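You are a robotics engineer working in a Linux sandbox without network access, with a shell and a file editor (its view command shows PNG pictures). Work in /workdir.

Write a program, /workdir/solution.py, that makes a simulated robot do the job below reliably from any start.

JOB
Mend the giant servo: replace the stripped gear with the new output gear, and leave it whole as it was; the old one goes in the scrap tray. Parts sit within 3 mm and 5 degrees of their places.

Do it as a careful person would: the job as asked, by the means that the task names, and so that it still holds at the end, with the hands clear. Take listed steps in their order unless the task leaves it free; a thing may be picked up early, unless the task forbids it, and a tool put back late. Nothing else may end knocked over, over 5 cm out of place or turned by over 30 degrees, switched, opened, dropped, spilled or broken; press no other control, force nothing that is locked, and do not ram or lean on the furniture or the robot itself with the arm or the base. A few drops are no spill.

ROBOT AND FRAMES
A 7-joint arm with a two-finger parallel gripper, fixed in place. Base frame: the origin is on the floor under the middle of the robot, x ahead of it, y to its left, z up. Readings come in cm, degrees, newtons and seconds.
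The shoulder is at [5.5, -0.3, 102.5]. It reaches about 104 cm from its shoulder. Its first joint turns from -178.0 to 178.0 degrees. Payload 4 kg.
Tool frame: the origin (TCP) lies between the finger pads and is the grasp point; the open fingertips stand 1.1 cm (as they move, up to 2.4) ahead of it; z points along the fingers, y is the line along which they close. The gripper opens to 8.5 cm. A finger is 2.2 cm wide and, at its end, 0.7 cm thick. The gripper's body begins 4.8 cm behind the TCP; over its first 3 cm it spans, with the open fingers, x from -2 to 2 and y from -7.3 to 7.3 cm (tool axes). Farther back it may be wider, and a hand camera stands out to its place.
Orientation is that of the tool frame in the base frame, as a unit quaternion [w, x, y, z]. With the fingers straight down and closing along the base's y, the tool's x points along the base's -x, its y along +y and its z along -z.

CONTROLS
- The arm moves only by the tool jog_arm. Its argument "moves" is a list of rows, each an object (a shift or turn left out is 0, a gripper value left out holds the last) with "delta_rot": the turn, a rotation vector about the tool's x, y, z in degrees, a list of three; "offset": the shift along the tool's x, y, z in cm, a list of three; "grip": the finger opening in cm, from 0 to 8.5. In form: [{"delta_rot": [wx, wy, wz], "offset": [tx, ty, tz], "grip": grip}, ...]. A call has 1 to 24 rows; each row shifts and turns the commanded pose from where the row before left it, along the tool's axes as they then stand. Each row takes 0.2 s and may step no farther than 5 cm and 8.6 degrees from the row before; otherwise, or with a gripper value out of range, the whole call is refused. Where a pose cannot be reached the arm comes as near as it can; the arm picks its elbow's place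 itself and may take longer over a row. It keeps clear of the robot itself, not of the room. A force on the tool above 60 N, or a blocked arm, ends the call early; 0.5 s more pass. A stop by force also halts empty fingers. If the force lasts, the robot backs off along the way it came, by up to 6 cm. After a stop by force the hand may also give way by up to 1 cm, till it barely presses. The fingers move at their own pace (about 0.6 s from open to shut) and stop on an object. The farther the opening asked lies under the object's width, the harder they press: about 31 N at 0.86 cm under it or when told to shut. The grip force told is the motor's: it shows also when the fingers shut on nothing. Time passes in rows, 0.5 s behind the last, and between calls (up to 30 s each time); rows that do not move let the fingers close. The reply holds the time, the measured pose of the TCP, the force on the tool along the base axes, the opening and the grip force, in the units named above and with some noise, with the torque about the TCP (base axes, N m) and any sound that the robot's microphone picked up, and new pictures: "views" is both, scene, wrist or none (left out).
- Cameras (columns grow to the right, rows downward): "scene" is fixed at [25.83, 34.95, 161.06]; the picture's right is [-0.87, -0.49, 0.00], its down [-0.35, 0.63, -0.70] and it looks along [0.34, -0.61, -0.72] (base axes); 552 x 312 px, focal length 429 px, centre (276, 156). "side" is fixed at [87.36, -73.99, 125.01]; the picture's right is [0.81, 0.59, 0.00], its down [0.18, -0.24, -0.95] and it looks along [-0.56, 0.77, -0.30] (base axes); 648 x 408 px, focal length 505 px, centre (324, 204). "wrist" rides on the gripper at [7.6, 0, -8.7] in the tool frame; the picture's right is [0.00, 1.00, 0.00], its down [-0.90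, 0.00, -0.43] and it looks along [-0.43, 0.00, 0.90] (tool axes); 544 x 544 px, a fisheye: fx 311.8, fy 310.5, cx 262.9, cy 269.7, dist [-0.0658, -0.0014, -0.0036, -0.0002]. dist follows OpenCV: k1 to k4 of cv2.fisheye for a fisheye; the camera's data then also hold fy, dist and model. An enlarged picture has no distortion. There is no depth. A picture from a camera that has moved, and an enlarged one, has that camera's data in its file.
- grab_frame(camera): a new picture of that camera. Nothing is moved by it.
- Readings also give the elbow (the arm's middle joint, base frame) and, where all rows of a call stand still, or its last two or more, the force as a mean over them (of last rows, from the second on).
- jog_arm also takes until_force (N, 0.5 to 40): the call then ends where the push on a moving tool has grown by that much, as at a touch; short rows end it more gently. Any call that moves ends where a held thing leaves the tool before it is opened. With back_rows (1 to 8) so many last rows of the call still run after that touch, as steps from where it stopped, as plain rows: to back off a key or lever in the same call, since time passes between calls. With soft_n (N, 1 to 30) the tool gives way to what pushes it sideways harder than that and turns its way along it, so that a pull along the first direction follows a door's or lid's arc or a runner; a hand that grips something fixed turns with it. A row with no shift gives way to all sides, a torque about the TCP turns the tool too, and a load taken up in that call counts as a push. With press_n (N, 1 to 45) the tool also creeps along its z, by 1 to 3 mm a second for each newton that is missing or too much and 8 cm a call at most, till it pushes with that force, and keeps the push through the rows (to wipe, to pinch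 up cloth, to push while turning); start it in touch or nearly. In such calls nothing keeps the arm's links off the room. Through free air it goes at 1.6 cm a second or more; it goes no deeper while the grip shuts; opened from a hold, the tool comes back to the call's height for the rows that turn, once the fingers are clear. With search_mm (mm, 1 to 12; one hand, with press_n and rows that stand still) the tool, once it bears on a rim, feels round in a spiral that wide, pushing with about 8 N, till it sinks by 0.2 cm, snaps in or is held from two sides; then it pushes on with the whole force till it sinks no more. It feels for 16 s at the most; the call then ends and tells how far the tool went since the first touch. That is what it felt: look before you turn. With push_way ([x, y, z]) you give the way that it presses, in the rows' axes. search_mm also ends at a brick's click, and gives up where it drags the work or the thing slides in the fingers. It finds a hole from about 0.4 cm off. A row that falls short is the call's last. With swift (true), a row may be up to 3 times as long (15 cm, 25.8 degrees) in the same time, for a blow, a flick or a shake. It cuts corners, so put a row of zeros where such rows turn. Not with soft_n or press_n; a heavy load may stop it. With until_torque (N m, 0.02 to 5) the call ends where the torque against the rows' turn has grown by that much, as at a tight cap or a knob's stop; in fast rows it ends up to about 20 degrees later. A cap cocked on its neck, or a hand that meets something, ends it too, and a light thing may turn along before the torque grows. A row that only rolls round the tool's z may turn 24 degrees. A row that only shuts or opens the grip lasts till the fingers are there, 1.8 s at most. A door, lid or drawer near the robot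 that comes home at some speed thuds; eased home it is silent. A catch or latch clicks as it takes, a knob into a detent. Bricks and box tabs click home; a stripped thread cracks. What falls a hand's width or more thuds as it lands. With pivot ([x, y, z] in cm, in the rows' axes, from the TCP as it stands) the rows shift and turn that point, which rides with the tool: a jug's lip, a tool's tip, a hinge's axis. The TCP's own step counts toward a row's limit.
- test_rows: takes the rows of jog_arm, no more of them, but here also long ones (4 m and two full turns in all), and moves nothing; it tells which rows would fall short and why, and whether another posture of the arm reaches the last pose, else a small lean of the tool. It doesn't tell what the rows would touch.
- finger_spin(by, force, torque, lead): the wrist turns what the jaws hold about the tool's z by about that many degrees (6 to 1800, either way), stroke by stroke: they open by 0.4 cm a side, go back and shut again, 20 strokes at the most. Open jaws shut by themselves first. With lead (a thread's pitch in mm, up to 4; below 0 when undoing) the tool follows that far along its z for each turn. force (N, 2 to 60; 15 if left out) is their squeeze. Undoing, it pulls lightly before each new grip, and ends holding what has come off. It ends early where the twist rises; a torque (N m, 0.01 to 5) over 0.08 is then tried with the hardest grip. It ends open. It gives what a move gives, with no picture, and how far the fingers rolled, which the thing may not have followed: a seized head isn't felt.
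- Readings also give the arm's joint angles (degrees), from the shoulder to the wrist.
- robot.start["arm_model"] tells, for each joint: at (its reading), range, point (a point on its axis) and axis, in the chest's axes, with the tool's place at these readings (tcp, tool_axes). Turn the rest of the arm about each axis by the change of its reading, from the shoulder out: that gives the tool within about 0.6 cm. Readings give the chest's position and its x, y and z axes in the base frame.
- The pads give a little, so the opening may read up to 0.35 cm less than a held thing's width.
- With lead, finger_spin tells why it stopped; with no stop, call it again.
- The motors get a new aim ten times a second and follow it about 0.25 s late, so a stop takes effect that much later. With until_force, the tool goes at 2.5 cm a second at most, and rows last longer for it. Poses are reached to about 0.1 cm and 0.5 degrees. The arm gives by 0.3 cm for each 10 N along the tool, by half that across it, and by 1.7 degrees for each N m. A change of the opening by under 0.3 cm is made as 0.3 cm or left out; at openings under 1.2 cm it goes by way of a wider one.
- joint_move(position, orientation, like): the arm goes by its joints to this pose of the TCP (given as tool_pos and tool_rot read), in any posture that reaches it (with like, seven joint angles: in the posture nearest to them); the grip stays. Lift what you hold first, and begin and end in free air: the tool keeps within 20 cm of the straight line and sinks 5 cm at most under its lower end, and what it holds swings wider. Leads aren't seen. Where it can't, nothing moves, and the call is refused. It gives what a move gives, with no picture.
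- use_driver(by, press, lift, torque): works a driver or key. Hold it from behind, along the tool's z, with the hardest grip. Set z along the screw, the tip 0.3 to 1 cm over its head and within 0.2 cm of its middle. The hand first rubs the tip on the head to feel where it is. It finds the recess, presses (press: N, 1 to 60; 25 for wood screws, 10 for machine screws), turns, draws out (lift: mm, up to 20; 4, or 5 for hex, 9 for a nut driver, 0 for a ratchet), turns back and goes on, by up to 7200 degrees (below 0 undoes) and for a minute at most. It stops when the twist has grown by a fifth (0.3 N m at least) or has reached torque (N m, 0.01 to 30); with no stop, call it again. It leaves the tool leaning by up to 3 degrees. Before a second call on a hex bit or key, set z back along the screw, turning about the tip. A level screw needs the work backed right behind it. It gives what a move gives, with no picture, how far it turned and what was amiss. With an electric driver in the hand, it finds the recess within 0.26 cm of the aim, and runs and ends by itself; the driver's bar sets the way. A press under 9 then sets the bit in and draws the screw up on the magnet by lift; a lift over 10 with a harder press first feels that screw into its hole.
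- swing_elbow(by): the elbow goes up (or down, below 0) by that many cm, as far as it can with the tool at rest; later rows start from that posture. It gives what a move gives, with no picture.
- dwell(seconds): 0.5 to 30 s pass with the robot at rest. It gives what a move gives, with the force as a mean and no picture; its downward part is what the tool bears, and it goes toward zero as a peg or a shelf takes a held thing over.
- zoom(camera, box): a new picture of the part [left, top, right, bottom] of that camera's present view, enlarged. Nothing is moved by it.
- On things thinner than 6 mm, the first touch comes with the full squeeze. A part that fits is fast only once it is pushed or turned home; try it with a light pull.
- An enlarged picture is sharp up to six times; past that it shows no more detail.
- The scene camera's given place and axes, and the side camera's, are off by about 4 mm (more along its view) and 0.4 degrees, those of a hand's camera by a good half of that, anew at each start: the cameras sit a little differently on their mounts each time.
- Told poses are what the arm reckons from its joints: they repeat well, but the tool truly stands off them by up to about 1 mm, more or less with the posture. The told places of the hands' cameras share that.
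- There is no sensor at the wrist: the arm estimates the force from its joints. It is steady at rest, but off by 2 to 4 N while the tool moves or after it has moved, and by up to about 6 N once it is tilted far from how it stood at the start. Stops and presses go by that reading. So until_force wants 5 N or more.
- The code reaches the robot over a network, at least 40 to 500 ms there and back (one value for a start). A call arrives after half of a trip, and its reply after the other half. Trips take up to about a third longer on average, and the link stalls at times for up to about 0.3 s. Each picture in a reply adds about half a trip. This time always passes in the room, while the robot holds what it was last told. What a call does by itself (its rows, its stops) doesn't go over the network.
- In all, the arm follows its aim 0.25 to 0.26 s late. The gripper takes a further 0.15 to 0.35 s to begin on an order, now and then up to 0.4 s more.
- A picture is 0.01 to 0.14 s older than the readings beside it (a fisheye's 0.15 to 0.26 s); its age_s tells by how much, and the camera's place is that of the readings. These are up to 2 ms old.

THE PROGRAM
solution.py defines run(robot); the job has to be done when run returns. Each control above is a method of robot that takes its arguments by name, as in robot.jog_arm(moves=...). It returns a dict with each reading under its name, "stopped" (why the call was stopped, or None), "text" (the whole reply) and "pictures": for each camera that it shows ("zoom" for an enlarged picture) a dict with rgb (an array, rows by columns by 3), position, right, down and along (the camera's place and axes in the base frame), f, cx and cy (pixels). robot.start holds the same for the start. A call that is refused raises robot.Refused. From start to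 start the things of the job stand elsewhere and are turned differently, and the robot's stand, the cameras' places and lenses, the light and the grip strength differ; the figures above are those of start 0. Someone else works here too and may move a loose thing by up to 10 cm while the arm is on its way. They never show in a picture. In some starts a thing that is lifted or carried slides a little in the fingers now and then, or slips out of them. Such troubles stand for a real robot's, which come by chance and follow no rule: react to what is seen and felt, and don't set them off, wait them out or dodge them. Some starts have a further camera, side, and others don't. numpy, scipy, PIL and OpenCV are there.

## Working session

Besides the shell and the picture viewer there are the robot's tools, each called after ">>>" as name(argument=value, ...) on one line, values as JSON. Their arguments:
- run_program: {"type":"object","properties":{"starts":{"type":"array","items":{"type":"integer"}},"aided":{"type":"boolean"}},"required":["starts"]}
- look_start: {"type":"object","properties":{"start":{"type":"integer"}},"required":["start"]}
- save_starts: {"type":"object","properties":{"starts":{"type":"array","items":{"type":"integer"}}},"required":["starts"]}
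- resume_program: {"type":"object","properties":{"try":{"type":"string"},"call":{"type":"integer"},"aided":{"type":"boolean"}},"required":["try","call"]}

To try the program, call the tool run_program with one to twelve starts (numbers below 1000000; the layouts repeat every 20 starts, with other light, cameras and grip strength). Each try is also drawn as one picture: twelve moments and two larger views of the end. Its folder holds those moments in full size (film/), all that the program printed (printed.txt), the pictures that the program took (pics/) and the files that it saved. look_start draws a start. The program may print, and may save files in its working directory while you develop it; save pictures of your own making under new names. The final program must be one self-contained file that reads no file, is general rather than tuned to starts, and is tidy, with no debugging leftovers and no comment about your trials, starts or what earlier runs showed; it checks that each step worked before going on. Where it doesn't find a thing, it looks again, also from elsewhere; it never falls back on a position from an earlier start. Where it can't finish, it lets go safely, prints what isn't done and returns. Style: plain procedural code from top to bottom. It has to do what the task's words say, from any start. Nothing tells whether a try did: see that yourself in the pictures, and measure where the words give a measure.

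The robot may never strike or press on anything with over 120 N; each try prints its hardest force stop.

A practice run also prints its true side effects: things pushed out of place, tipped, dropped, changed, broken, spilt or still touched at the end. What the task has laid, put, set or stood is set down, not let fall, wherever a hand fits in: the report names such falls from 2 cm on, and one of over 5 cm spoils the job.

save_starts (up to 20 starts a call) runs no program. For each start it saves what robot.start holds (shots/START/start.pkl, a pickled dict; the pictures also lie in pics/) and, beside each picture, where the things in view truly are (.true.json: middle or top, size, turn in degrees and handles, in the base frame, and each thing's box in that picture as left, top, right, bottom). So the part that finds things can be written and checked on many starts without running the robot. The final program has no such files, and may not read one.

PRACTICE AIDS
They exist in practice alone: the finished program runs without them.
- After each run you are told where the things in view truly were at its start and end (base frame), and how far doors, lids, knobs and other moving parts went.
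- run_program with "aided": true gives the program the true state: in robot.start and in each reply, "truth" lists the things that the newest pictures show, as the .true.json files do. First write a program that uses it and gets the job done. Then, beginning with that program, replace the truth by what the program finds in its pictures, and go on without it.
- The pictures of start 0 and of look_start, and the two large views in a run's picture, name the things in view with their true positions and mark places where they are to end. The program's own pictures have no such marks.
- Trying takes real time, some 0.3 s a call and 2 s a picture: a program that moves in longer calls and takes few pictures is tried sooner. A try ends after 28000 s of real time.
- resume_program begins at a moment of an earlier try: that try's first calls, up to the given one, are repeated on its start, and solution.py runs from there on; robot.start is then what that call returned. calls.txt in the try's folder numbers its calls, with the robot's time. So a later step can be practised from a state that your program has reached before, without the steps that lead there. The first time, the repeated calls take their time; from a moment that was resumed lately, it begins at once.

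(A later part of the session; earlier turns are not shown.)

View /workdir/runs/023_start221/film.png

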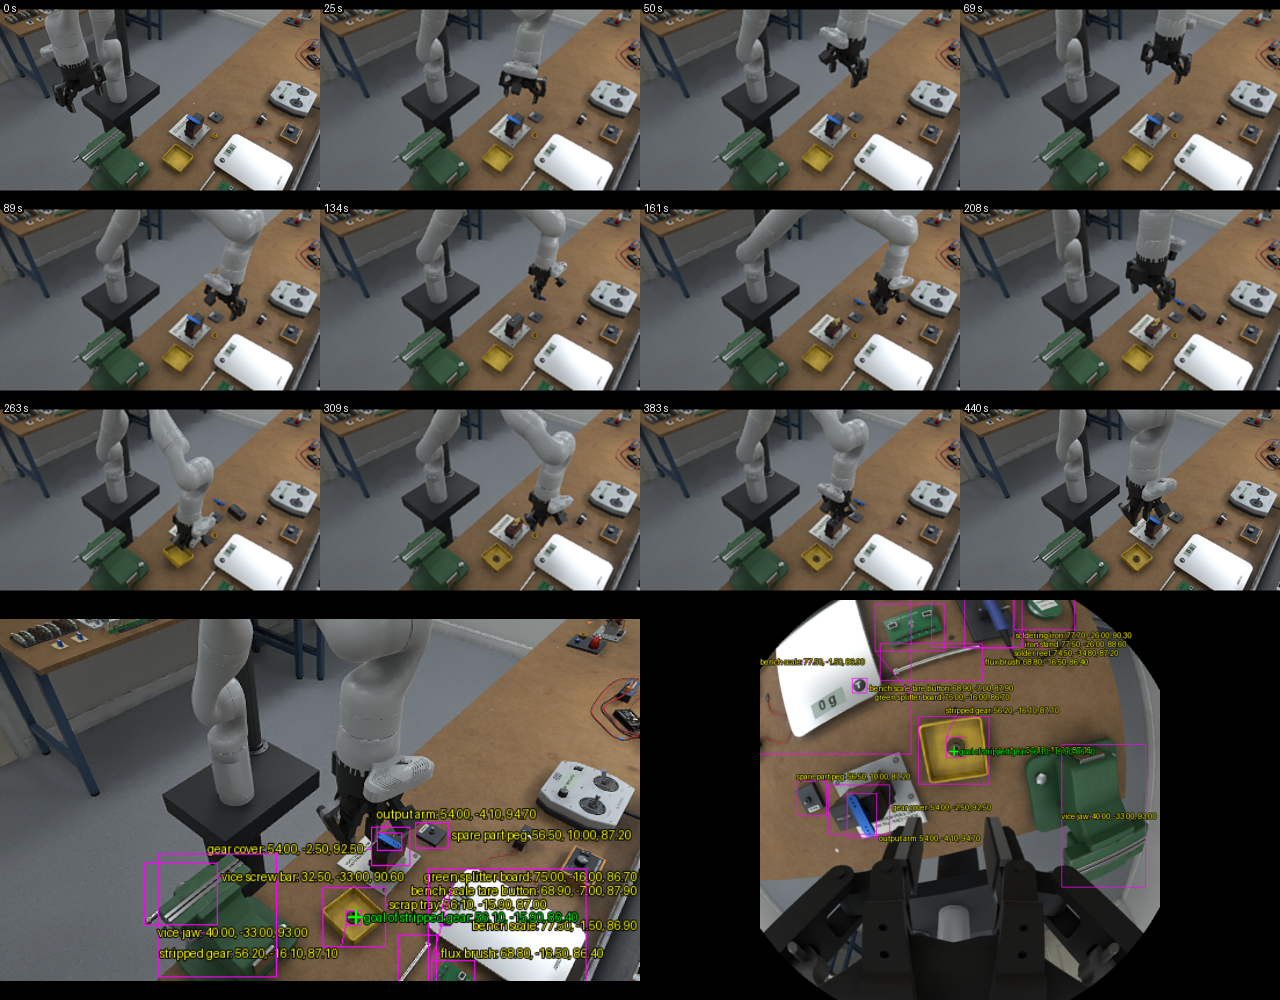

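```bash
cd /workdir && cut -c1-170 runs/023_start221/calls.txt | sed -n 1,220p
```

```text
1 8.8 s jog_arm
2 10.3 s jog_arm
3 10.3 s grab_frame
4 11.5 s zoom
5 17.3 s jog_arm
6 17.3 s zoom
7 25.4 s jog_arm
8 25.5 s zoom
9 31.0 s jog_arm
10 31.0 s zoom
11 35.6 s jog_arm
12 37.2 s jog_arm
13 39.0 s jog_arm
14 42.2 s jog_arm
15 43.3 s jog_arm
16 45.1 s jog_arm
17 45.2 s zoom
18 49.7 s jog_arm
19 49.7 s grab_frame
20 56.5 s jog_arm
21 56.5 s grab_frame
22 63.4 s jog_arm
23 63.4 s grab_frame
24 68.8 s grab_frame
25 75.4 s jog_arm
26 75.4 s grab_frame
27 82.4 s jog_arm
28 82.4 s grab_frame
29 89.1 s jog_arm
30 89.1 s zoom
31 93.3 s jog_arm
32 93.4 s zoom
33 97.6 s jog_arm
34 97.7 s zoom
35 120.3 s jog_arm
36 121.9 s jog_arm
37 121.9 s zoom
38 123.5 s jog_arm
39 125.8 s jog_arm
40 127.2 s jog_arm
41 129.0 s jog_arm
42 133.0 s jog_arm
43 134.2 s jog_arm
44 134.2 s zoom
45 136.2 s jog_arm
46 138.9 s jog_arm
47 140.3 s jog_arm
48 141.8 s jog_arm
49 146.0 s jog_arm
50 147.4 s jog_arm
51 149.2 s jog_arm
52 149.2 s zoom
53 150.7 s jog_arm
54 153.0 s jog_arm
55 154.6 s jog_arm
56 157.6 s jog_arm
57 161.0 s jog_arm
58 162.4 s jog_arm
59 162.4 s zoom
60 164.6 s jog_arm
61 166.3 s jog_arm
62 169.0 s jog_arm
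63 170.4 s jog_arm
64 172.0 s jog_arm
65 175.6 s jog_arm
66 176.8 s jog_arm
67 178.1 s jog_arm
68 178.2 s zoom
69 180.0 s jog_arm
70 182.1 s jog_arm
71 183.5 s jog_arm
72 185.9 s jog_arm
73 187.5 s jog_arm
74 189.0 s dwell
75 189.1 s zoom
76 192.2 s jog_arm
77 194.0 s jog_arm
78 194.0 s grab_frame
79 201.3 s jog_arm
80 201.4 s grab_frame
81 208.4 s jog_arm
82 208.4 s grab_frame
83 215.4 s jog_arm
84 215.5 s zoom
85 219.7 s jog_arm
86 219.8 s zoom
87 224.0 s jog_arm
88 224.0 s zoom
89 247.4 s jog_arm
90 248.9 s jog_arm
91 252.7 s jog_arm
92 252.8 s zoom
93 254.5 s jog_arm
94 256.9 s jog_arm
95 262.6 s jog_arm
96 264.4 s jog_arm
97 266.0 s jog_arm
98 266.0 s zoom
99 266.5 s zoom
100 273.9 s jog_arm
101 277.7 s jog_arm
102 277.7 s zoom
103 279.6 s jog_arm
104 282.0 s jog_arm
105 283.5 s jog_arm
106 285.5 s jog_arm
107 287.2 s jog_arm
108 287.3 s zoom
109 292.6 s jog_arm
110 292.7 s zoom
111 295.2 s jog_arm
112 297.8 s jog_arm
113 299.1 s jog_arm
114 300.7 s jog_arm
115 300.8 s zoom
116 301.1 s zoom
117 304.2 s jog_arm
118 305.6 s jog_arm
119 309.3 s jog_arm
120 309.4 s zoom
121 311.1 s jog_arm
122 313.4 s jog_arm
123 314.8 s jog_arm
124 317.0 s jog_arm
125 317.0 s zoom
126 321.5 s jog_arm
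127 321.5 s zoom
128 321.8 s zoom
129 323.2 s jog_arm
130 323.3 s zoom
131 323.6 s zoom
132 324.8 s jog_arm
133 326.0 s jog_arm
134 330.2 s jog_arm
135 331.6 s jog_arm
136 333.2 s jog_arm
137 333.2 s zoom
138 333.4 s zoom
139 337.4 s jog_arm
140 338.8 s jog_arm
141 342.6 s jog_arm
142 342.6 s zoom
143 344.2 s jog_arm
144 346.6 s jog_arm
145 348.4 s jog_arm
146 350.4 s jog_arm
147 350.7 s zoom
148 354.4 s jog_arm
149 354.5 s zoom
150 354.6 s zoom
151 356.5 s jog_arm
152 357.6 s jog_arm
153 358.8 s jog_arm
154 358.9 s zoom
155 359.0 s zoom
156 360.3 s jog_arm
157 361.4 s jog_arm
158 362.6 s jog_arm
159 365.9 s jog_arm
160 367.2 s jog_arm
161 368.8 s jog_arm
162 368.8 s zoom
163 369.0 s zoom
164 370.8 s jog_arm
165 372.1 s jog_arm
166 374.6 s jog_arm
167 376.4 s jog_arm
168 378.1 s jog_arm
169 379.9 s jog_arm
170 381.6 s jog_arm
171 383.2 s jog_arm
172 384.8 s jog_arm
173 386.8 s jog_arm
174 386.9 s zoom
175 387.0 s zoom
176 391.2 s jog_arm
177 392.7 s jog_arm
178 396.7 s jog_arm
179 396.8 s zoom
180 398.3 s jog_arm
181 400.7 s jog_arm
182 402.0 s jog_arm
183 404.0 s jog_arm
184 404.0 s zoom
185 407.6 s jog_arm
186 407.6 s zoom
187 407.7 s zoom
188 409.2 s jog_arm
189 409.2 s zoom
190 409.4 s zoom
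191 410.6 s jog_arm
192 411.8 s jog_arm
193 412.9 s jog_arm
194 415.1 s jog_arm
195 416.5 s jog_arm
196 418.1 s jog_arm
197 418.1 s zoom
198 418.3 s zoom
199 420.0 s jog_arm
200 421.5 s jog_arm
201 423.1 s jog_arm
202 425.7 s jog_arm
203 427.4 s jog_arm
204 429.2 s jog_arm
205 430.7 s jog_arm
206 432.3 s jog_arm
207 433.7 s jog_arm
208 433.7 s zoom
209 433.9 s zoom
210 436.0 s jog_arm
211 437.1 s jog_arm
212 437.2 s zoom
213 437.6 s zoom
214 439.5 s jog_arm
```

```bash
cd /workdir && ls runs/023_start221/pics | grep png | tr '\n' ' '; echo; ls runs/023_start221/film
```

```text
000_scene.png 000_side.png 000_wrist.png 004_wrist.png 005_zoom.png 008_zoom.png 011_zoom.png 014_zoom.png 023_zoom.png 026_wrist.png 029_wrist.png 032_wrist.png 033_wrist.png 037_wrist.png 040_wrist.png 043_zoom.png 045_zoom.png 048_zoom.png 052_zoom.png 061_zoom.png 070_zoom.png 079_zoom.png 089_zoom.png 097_zoom.png 101_wrist.png 103_wrist.png 106_wrist.png 108_zoom.png 111_zoom.png 113_zoom.png 118_zoom.png 125_zoom.png 126_zoom.png 130_zoom.png 136_zoom.png 139_zoom.png 144_zoom.png 145_zoom.png 150_zoom.png 155_zoom.png 157_zoom.png 158_zoom.png 160_zoom.png 161_zoom.png 168_zoom.png 169_zoom.png 173_zoom.png 179_zoom.png 181_zoom.png 182_zoom.png 186_zoom.png 187_zoom.png 195_zoom.png 196_zoom.png 208_zoom.png 209_zoom.png 213_zoom.png 219_zoom.png 221_zoom.png 222_zoom.png 224_zoom.png 225_zoom.png 232_zoom.png 233_zoom.png 244_zoom.png 245_zoom.png 248_zoom.png 249_zoom.png 
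00_0s.png
01_25s.png
02_50s.png
03_69s.png
04_89s.png
05_134s.png
06_161s.png
07_208s.png
08_263s.png
09_309s.png
10_383s.png
11_440s.png
```

```bash
cd /workdir && python3 -c "
from PIL import Image, ImageDraw
n='079_zoom 089_zoom 097_zoom 101_wrist 103_wrist 106_wrist 108_zoom 111_zoom 113_zoom 118_zoom 125_zoom 126_zoom'.split()
W=Image.new('RGB',(1600,1200))
for i,k in enumerate(n):
    im=Image.open('runs/023_start221/pics/'+k+'.png').convert('RGB').resize((400,400))
    ImageDraw.Draw(im).text((5,5),k,fill=(255,255,0))
    W.paste(im,(i%4*400,i//4*400))
W.save('/tmp/m221.png')"
```

```text
(no output)
```

View /tmp/m221.png

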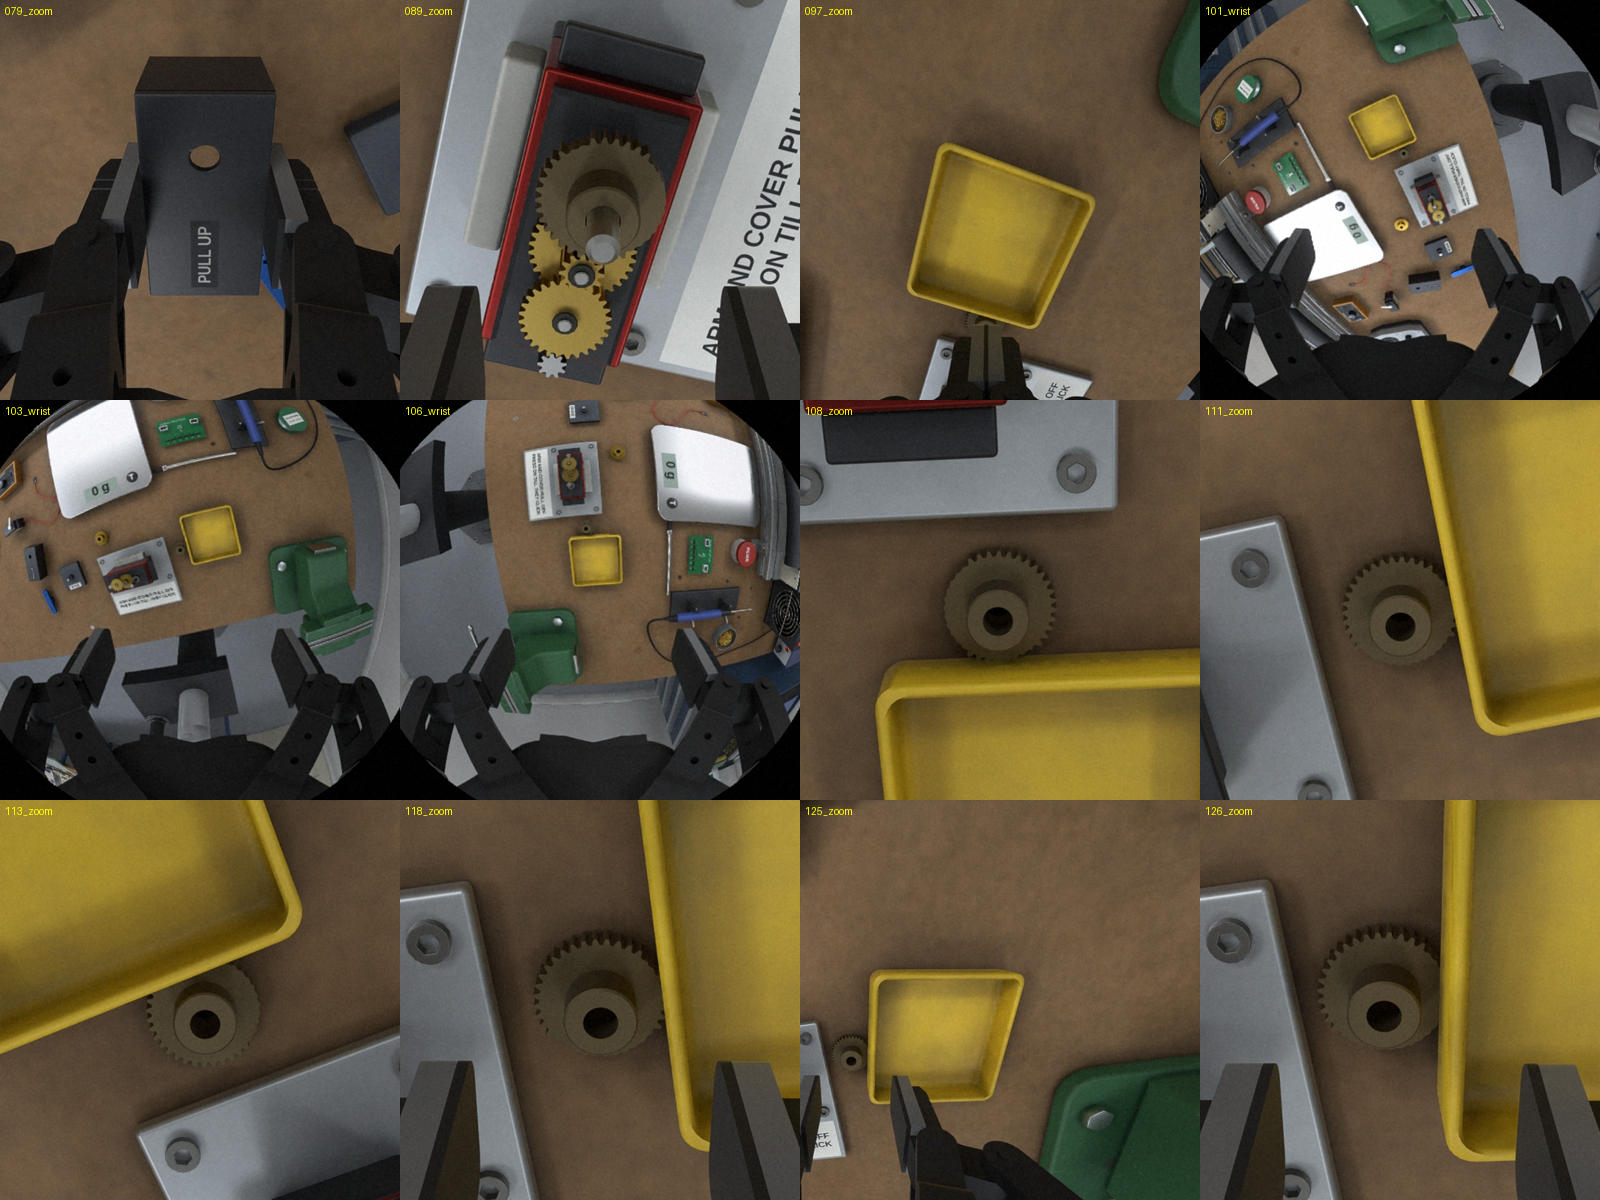

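```bash
cd /workdir && grep -n "^def \|^# ---" solution.py | sed -n 1,200p; grep -n -i "tray" solution.py
```

```text
14:# ---------------------------------------------------------------- geometry
19:def pose(p=(0, 0, 0), R=np.eye(3)):
25:def turn(axis, degrees):
32:def twist(v):
37:def rotvec(R):
41:def apply(X, P):
45:def unit(v):
49:def wrap(degrees):
53:def heading(v):
57:def between(a, b):
61:def tilt_of(X):
65:def lies_over(X):
69:def apart(X, Y):
74:def raised(X, height):
78:def backed(T, distance):
82:def levelled(X):
86:def ramp(x, low, high):
90:def box(x, y, z):
96:def cylinder(x, y, radius, z):
103:def placed(solids, X):
111:def in_sight(P, eye, solids):
124:def clearance(P, solids):
129:def line(a, b, step):
136:def outline(corners, z, step):
140:def oblong(x, y, z, step):
144:def ring(x, y, radius, z, n):
149:def patch(x, y, z, n=(5, 3, 1)):
155:# ---------------------------------------------------------------- the things of the job
211:def joined(pieces):
218:def fingertips(gap):
223:def hand_solids(gap):
238:def corners_of(solids):
242:def middle_of(shape):
247:def turns(yaws, pitches=(0,), rolls=(0,)):
288:def solids_of(name, X):
292:def underside(name, X):
296:def centre_of(name, X):
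300:# ---------------------------------------------------------------- pictures and edge fitting
302:def told_camera(pic):
306:def project(pic, Q):
318:def in_frame(pic, uv, margin=2):
327:def sample(image, uv):
332:def slopes(pic, blur=1.0):
340:def edges_in_view(pic, shape, M):
352:def match_edges(pic, shape, M, reach):
372:def fit_edges(pics, shape, place, spread, reaches):
401:def likeliest(pics, shape, guesses, reach, count):
413:def settle(pics, shape, guesses, spread, reach):
435:def around(X, **steps):
441:# ---------------------------------------------------------------- searching pictures
443:def pixels(pic, P):
451:def level_grid(centre, half, step):
457:def log_colours(pic):
461:def search_servo(pic, bench):
486:def wood_colour(pic, servo):
491:def top_view(pic, grid, tint):
510:def shadow(solids, eye, grid):
520:def likely_places(pics, name, grid, odds):
531:def spins(name, X):
536:def refine(pics, name, guesses, spread, reach):
549:def filled(pics, name, X):
560:def silhouettes(pics, name, centre, ways, rises, leeway):
581:def credit(pics, name, fits):
591:def recognise_tray(pics, centre):
597:def diverse(name, poses, count):
607:def recognise(pics, name, near):
623:def track(pic, name, X):
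635:def in_fingers(pic, name, X, tool):
648:# ---------------------------------------------------------------- moving the arm
655:def tool_pose(job):
660:def bearing(job, point):
664:def posture(job, T):
676:def within_reach(job, T):
681:def aimed(job, point, R, distance=0.0):
691:def lose(job):
698:def jog(job, rows, **options):
714:def path(job, T, step):
729:def follow(job, poses, **options):
740:def move(job, T, step=4.0, **options):
744:def touch(job, T):
749:def set_fingers(job, opening):
755:def untwist(job, T):
767:def travel(job, T, opening=None):
782:# ---------------------------------------------------------------- looking with the hand's camera
788:def servo_shape(job, omit=None):
794:def camera_at(job, T):
798:def look(job, point=None, half=0.0, at=None):
820:def survey(job):
830:def in_tray(job, point):
834:def resting_places(job, name):
841:def note(job, name, X):
848:def miss(job, name):
853:def examine(job, name):
871:def overview(job, point, turned=0, distance=30):
876:def look_round(job, point, distance, half=None, at=None):
888:def odds_of(job, name, near):
901:def find(job, name):
921:def check_servo(job):
928:def check_grip(job):
944:def fit_servo(job, X):
952:def locate_servo(job):
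975:def calibrate(job):
1006:# ---------------------------------------------------------------- planning grips, places and ways
1012:def loose_things(job, omit):
1016:def on_servo(job, name, X):
1020:def surroundings(job, omit):
1026:def footprint(job, solids):
1030:def clutter_map(job):
1034:def bulky(clutter):
1038:def obstacles(job, omit):
1048:def room_for(solids, T, scene):
1054:def heights(job, solids, T, scene):
1060:def carrying_levels(job, way):
1076:def cheapest(options, cost):
1088:def hand_cost(job, T, opening, scene):
1104:def upright_grips(name, X):
1119:def side_grips(name, X):
1139:def loose_grips(name, X):
1152:def plan_seat(job, name, H, opening, scene):
1159:def plan_grip(job, name):
1189:def plan_release(job, spots):
1212:def room_in(clutter):
1217:def free_spots(job):
1236:# ---------------------------------------------------------------- taking and putting
1238:def open_and_withdraw(job, opening):
1249:def approach(job, name):
1267:def pick_up(job, name):
1292:def put_down(job, spots):
1315:def set_aside(job):
1328:def line_up(job, seat, rise):
1345:def put_on(job):
1372:def misfit_of(job, name):
1385:def press_home(job, name):
1401:# ---------------------------------------------------------------- the job
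1407:def take_stock(job):
1421:def take_off(job, name):
1433:def check_tray(job):
1441:def lies_in_tray(job, name):
1449:def scrap(job, name):
1461:def keep_in_tray(job, name):
1467:def fit(job, name):
1489:def clear_away(job):
1501:def new_job(robot):
1517:def run(robot):
160:SHAFT, SHAFT_TOP, COVER_TOP, BAR_TOP, TRAY_FLOOR = 1.6, 8.95, 8.05, 9.4, 0.4
198:TRAY = dict(
200:    solids=[box((-3.95, 3.95), (-3.95, 3.95), (0, TRAY_FLOOR)),
284:    "tray": dict(
285:        shape=TRAY, radius=5.5, period=90, tint="brass", sure=0.55, turns=turns(range(0, 90, 5)))}
375:    spread tells how far each number may stray from 0. Returns x, the share of the edges found, and the fit's merit."""
591:def recognise_tray(pics, centre):
592:    """Pose of the tray near a centre, and how sure that is. Its edges are rounded, so it goes by its colour alone."""
593:    X = silhouettes(pics, "tray", centre, THINGS["tray"]["turns"], [0], 3.5)[0]
594:    return X, filled(pics, "tray", X) ** 2
830:def in_tray(job, point):
831:    return "tray" in job["at"] and np.abs(apply(inv(job["at"]["tray"]), point)[:2]).max() < 3.2
838:    return job["grid"] + (np.max(tops, axis=0) * (name != "tray") + middle_of(THINGS[name]["shape"])[2])[..., None] * UP
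857:    if name == "tray":
858:        Y, score = recognise_tray([pic], centre_of(name, X))
909:            if name == "tray":
910:                fits.append(recognise_tray(wide, place))
913:            if fits[-1][1] > thing["sure"] - 0.1 * (name != "tray"):
1408:    """Find and measure the servo, note how its arm stands, and find the new gear and the tray."""
1417:    find(job, "tray")
1433:def check_tray(job):
1434:    """See where the tray stands, and tell whether that is where it was."""
1435:    before = job["at"]["tray"]
1436:    if examine(job, "tray") is None:
1437:        find(job, "tray")
1438:    return apart(before, job["at"]["tray"])[0] < 1
1441:def lies_in_tray(job, name):
1442:    """Look whether a thing lies in the tray."""
1443:    check_tray(job)
1446:    return in_tray(job, centre_of(name, job["at"][name]))
1450:    """Stand a thing in the tray, and see that it is there."""
1453:            above = aimed(job, apply(job["at"]["tray"], [0, 0, 8]), levelled(tool_pose(job))[:3, :3] @ DOWN)
1454:            if travel(job, above) and check_tray(job) and job["held"]:
1455:                put_down(job, [(0, apply(job["at"]["tray"], TRAY_FLOOR * UP))])
1456:        if not job["held"] and lies_in_tray(job, name):
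1458:    raise RuntimeError(f"the {name} did not get into the tray")
1461:def keep_in_tray(job, name):
1462:    travel(job, overview(job, job["at"]["tray"][:3, 3], 0, 14))
1463:    if not lies_in_tray(job, name):
1522:             ("put the stripped gear in the scrap tray", scrap, "old gear"),
1526:             ("see that the stripped gear is still in the tray", keep_in_tray, "old gear")]
1535:        print("The servo is mended and closed, and the stripped gear is in the scrap tray.")
```

```bash
cd /workdir && for s in 212 213 214 215 216 217 218 219 220 221; do echo "== $s: wrist pics: $(ls runs/023_start$s/pics | grep wrist.png | tr '\n' ' ')"; grep -c dwell runs/023_start$s/calls.txt; done
```

```text
== 212: wrist pics: 000_wrist.png 003_wrist.png 025_wrist.png 028_wrist.png 031_wrist.png 032_wrist.png 036_wrist.png 039_wrist.png 
0
== 213: wrist pics: 000_wrist.png 004_wrist.png 026_wrist.png 029_wrist.png 032_wrist.png 033_wrist.png 036_wrist.png 039_wrist.png 176_wrist.png 178_wrist.png 180_wrist.png 
0
== 214: wrist pics: 000_wrist.png 003_wrist.png 025_wrist.png 028_wrist.png 031_wrist.png 032_wrist.png 036_wrist.png 039_wrist.png 177_wrist.png 180_wrist.png 182_wrist.png 
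0
== 215: wrist pics: 000_wrist.png 004_wrist.png 026_wrist.png 029_wrist.png 032_wrist.png 033_wrist.png 037_wrist.png 040_wrist.png 
0
== 216: wrist pics: 000_wrist.png 004_wrist.png 026_wrist.png 029_wrist.png 032_wrist.png 033_wrist.png 037_wrist.png 040_wrist.png 
0
== 217: wrist pics: 000_wrist.png 003_wrist.png 025_wrist.png 028_wrist.png 031_wrist.png 032_wrist.png 036_wrist.png 039_wrist.png 
0
== 218: wrist pics: 000_wrist.png 004_wrist.png 026_wrist.png 029_wrist.png 032_wrist.png 033_wrist.png 037_wrist.png 040_wrist.png 186_wrist.png 189_wrist.png 191_wrist.png 
1
== 219: wrist pics: 000_wrist.png 004_wrist.png 026_wrist.png 029_wrist.png 033_wrist.png 034_wrist.png 038_wrist.png 041_wrist.png 178_wrist.png 180_wrist.png 183_wrist.png 
0
== 220: wrist pics: 000_wrist.png 003_wrist.png 025_wrist.png 028_wrist.png 031_wrist.png 032_wrist.png 036_wrist.png 039_wrist.png 
0
== 221: wrist pics: 000_wrist.png 004_wrist.png 026_wrist.png 029_wrist.png 032_wrist.png 033_wrist.png 037_wrist.png 040_wrist.png 101_wrist.png 103_wrist.png 106_wrist.png 
1
```

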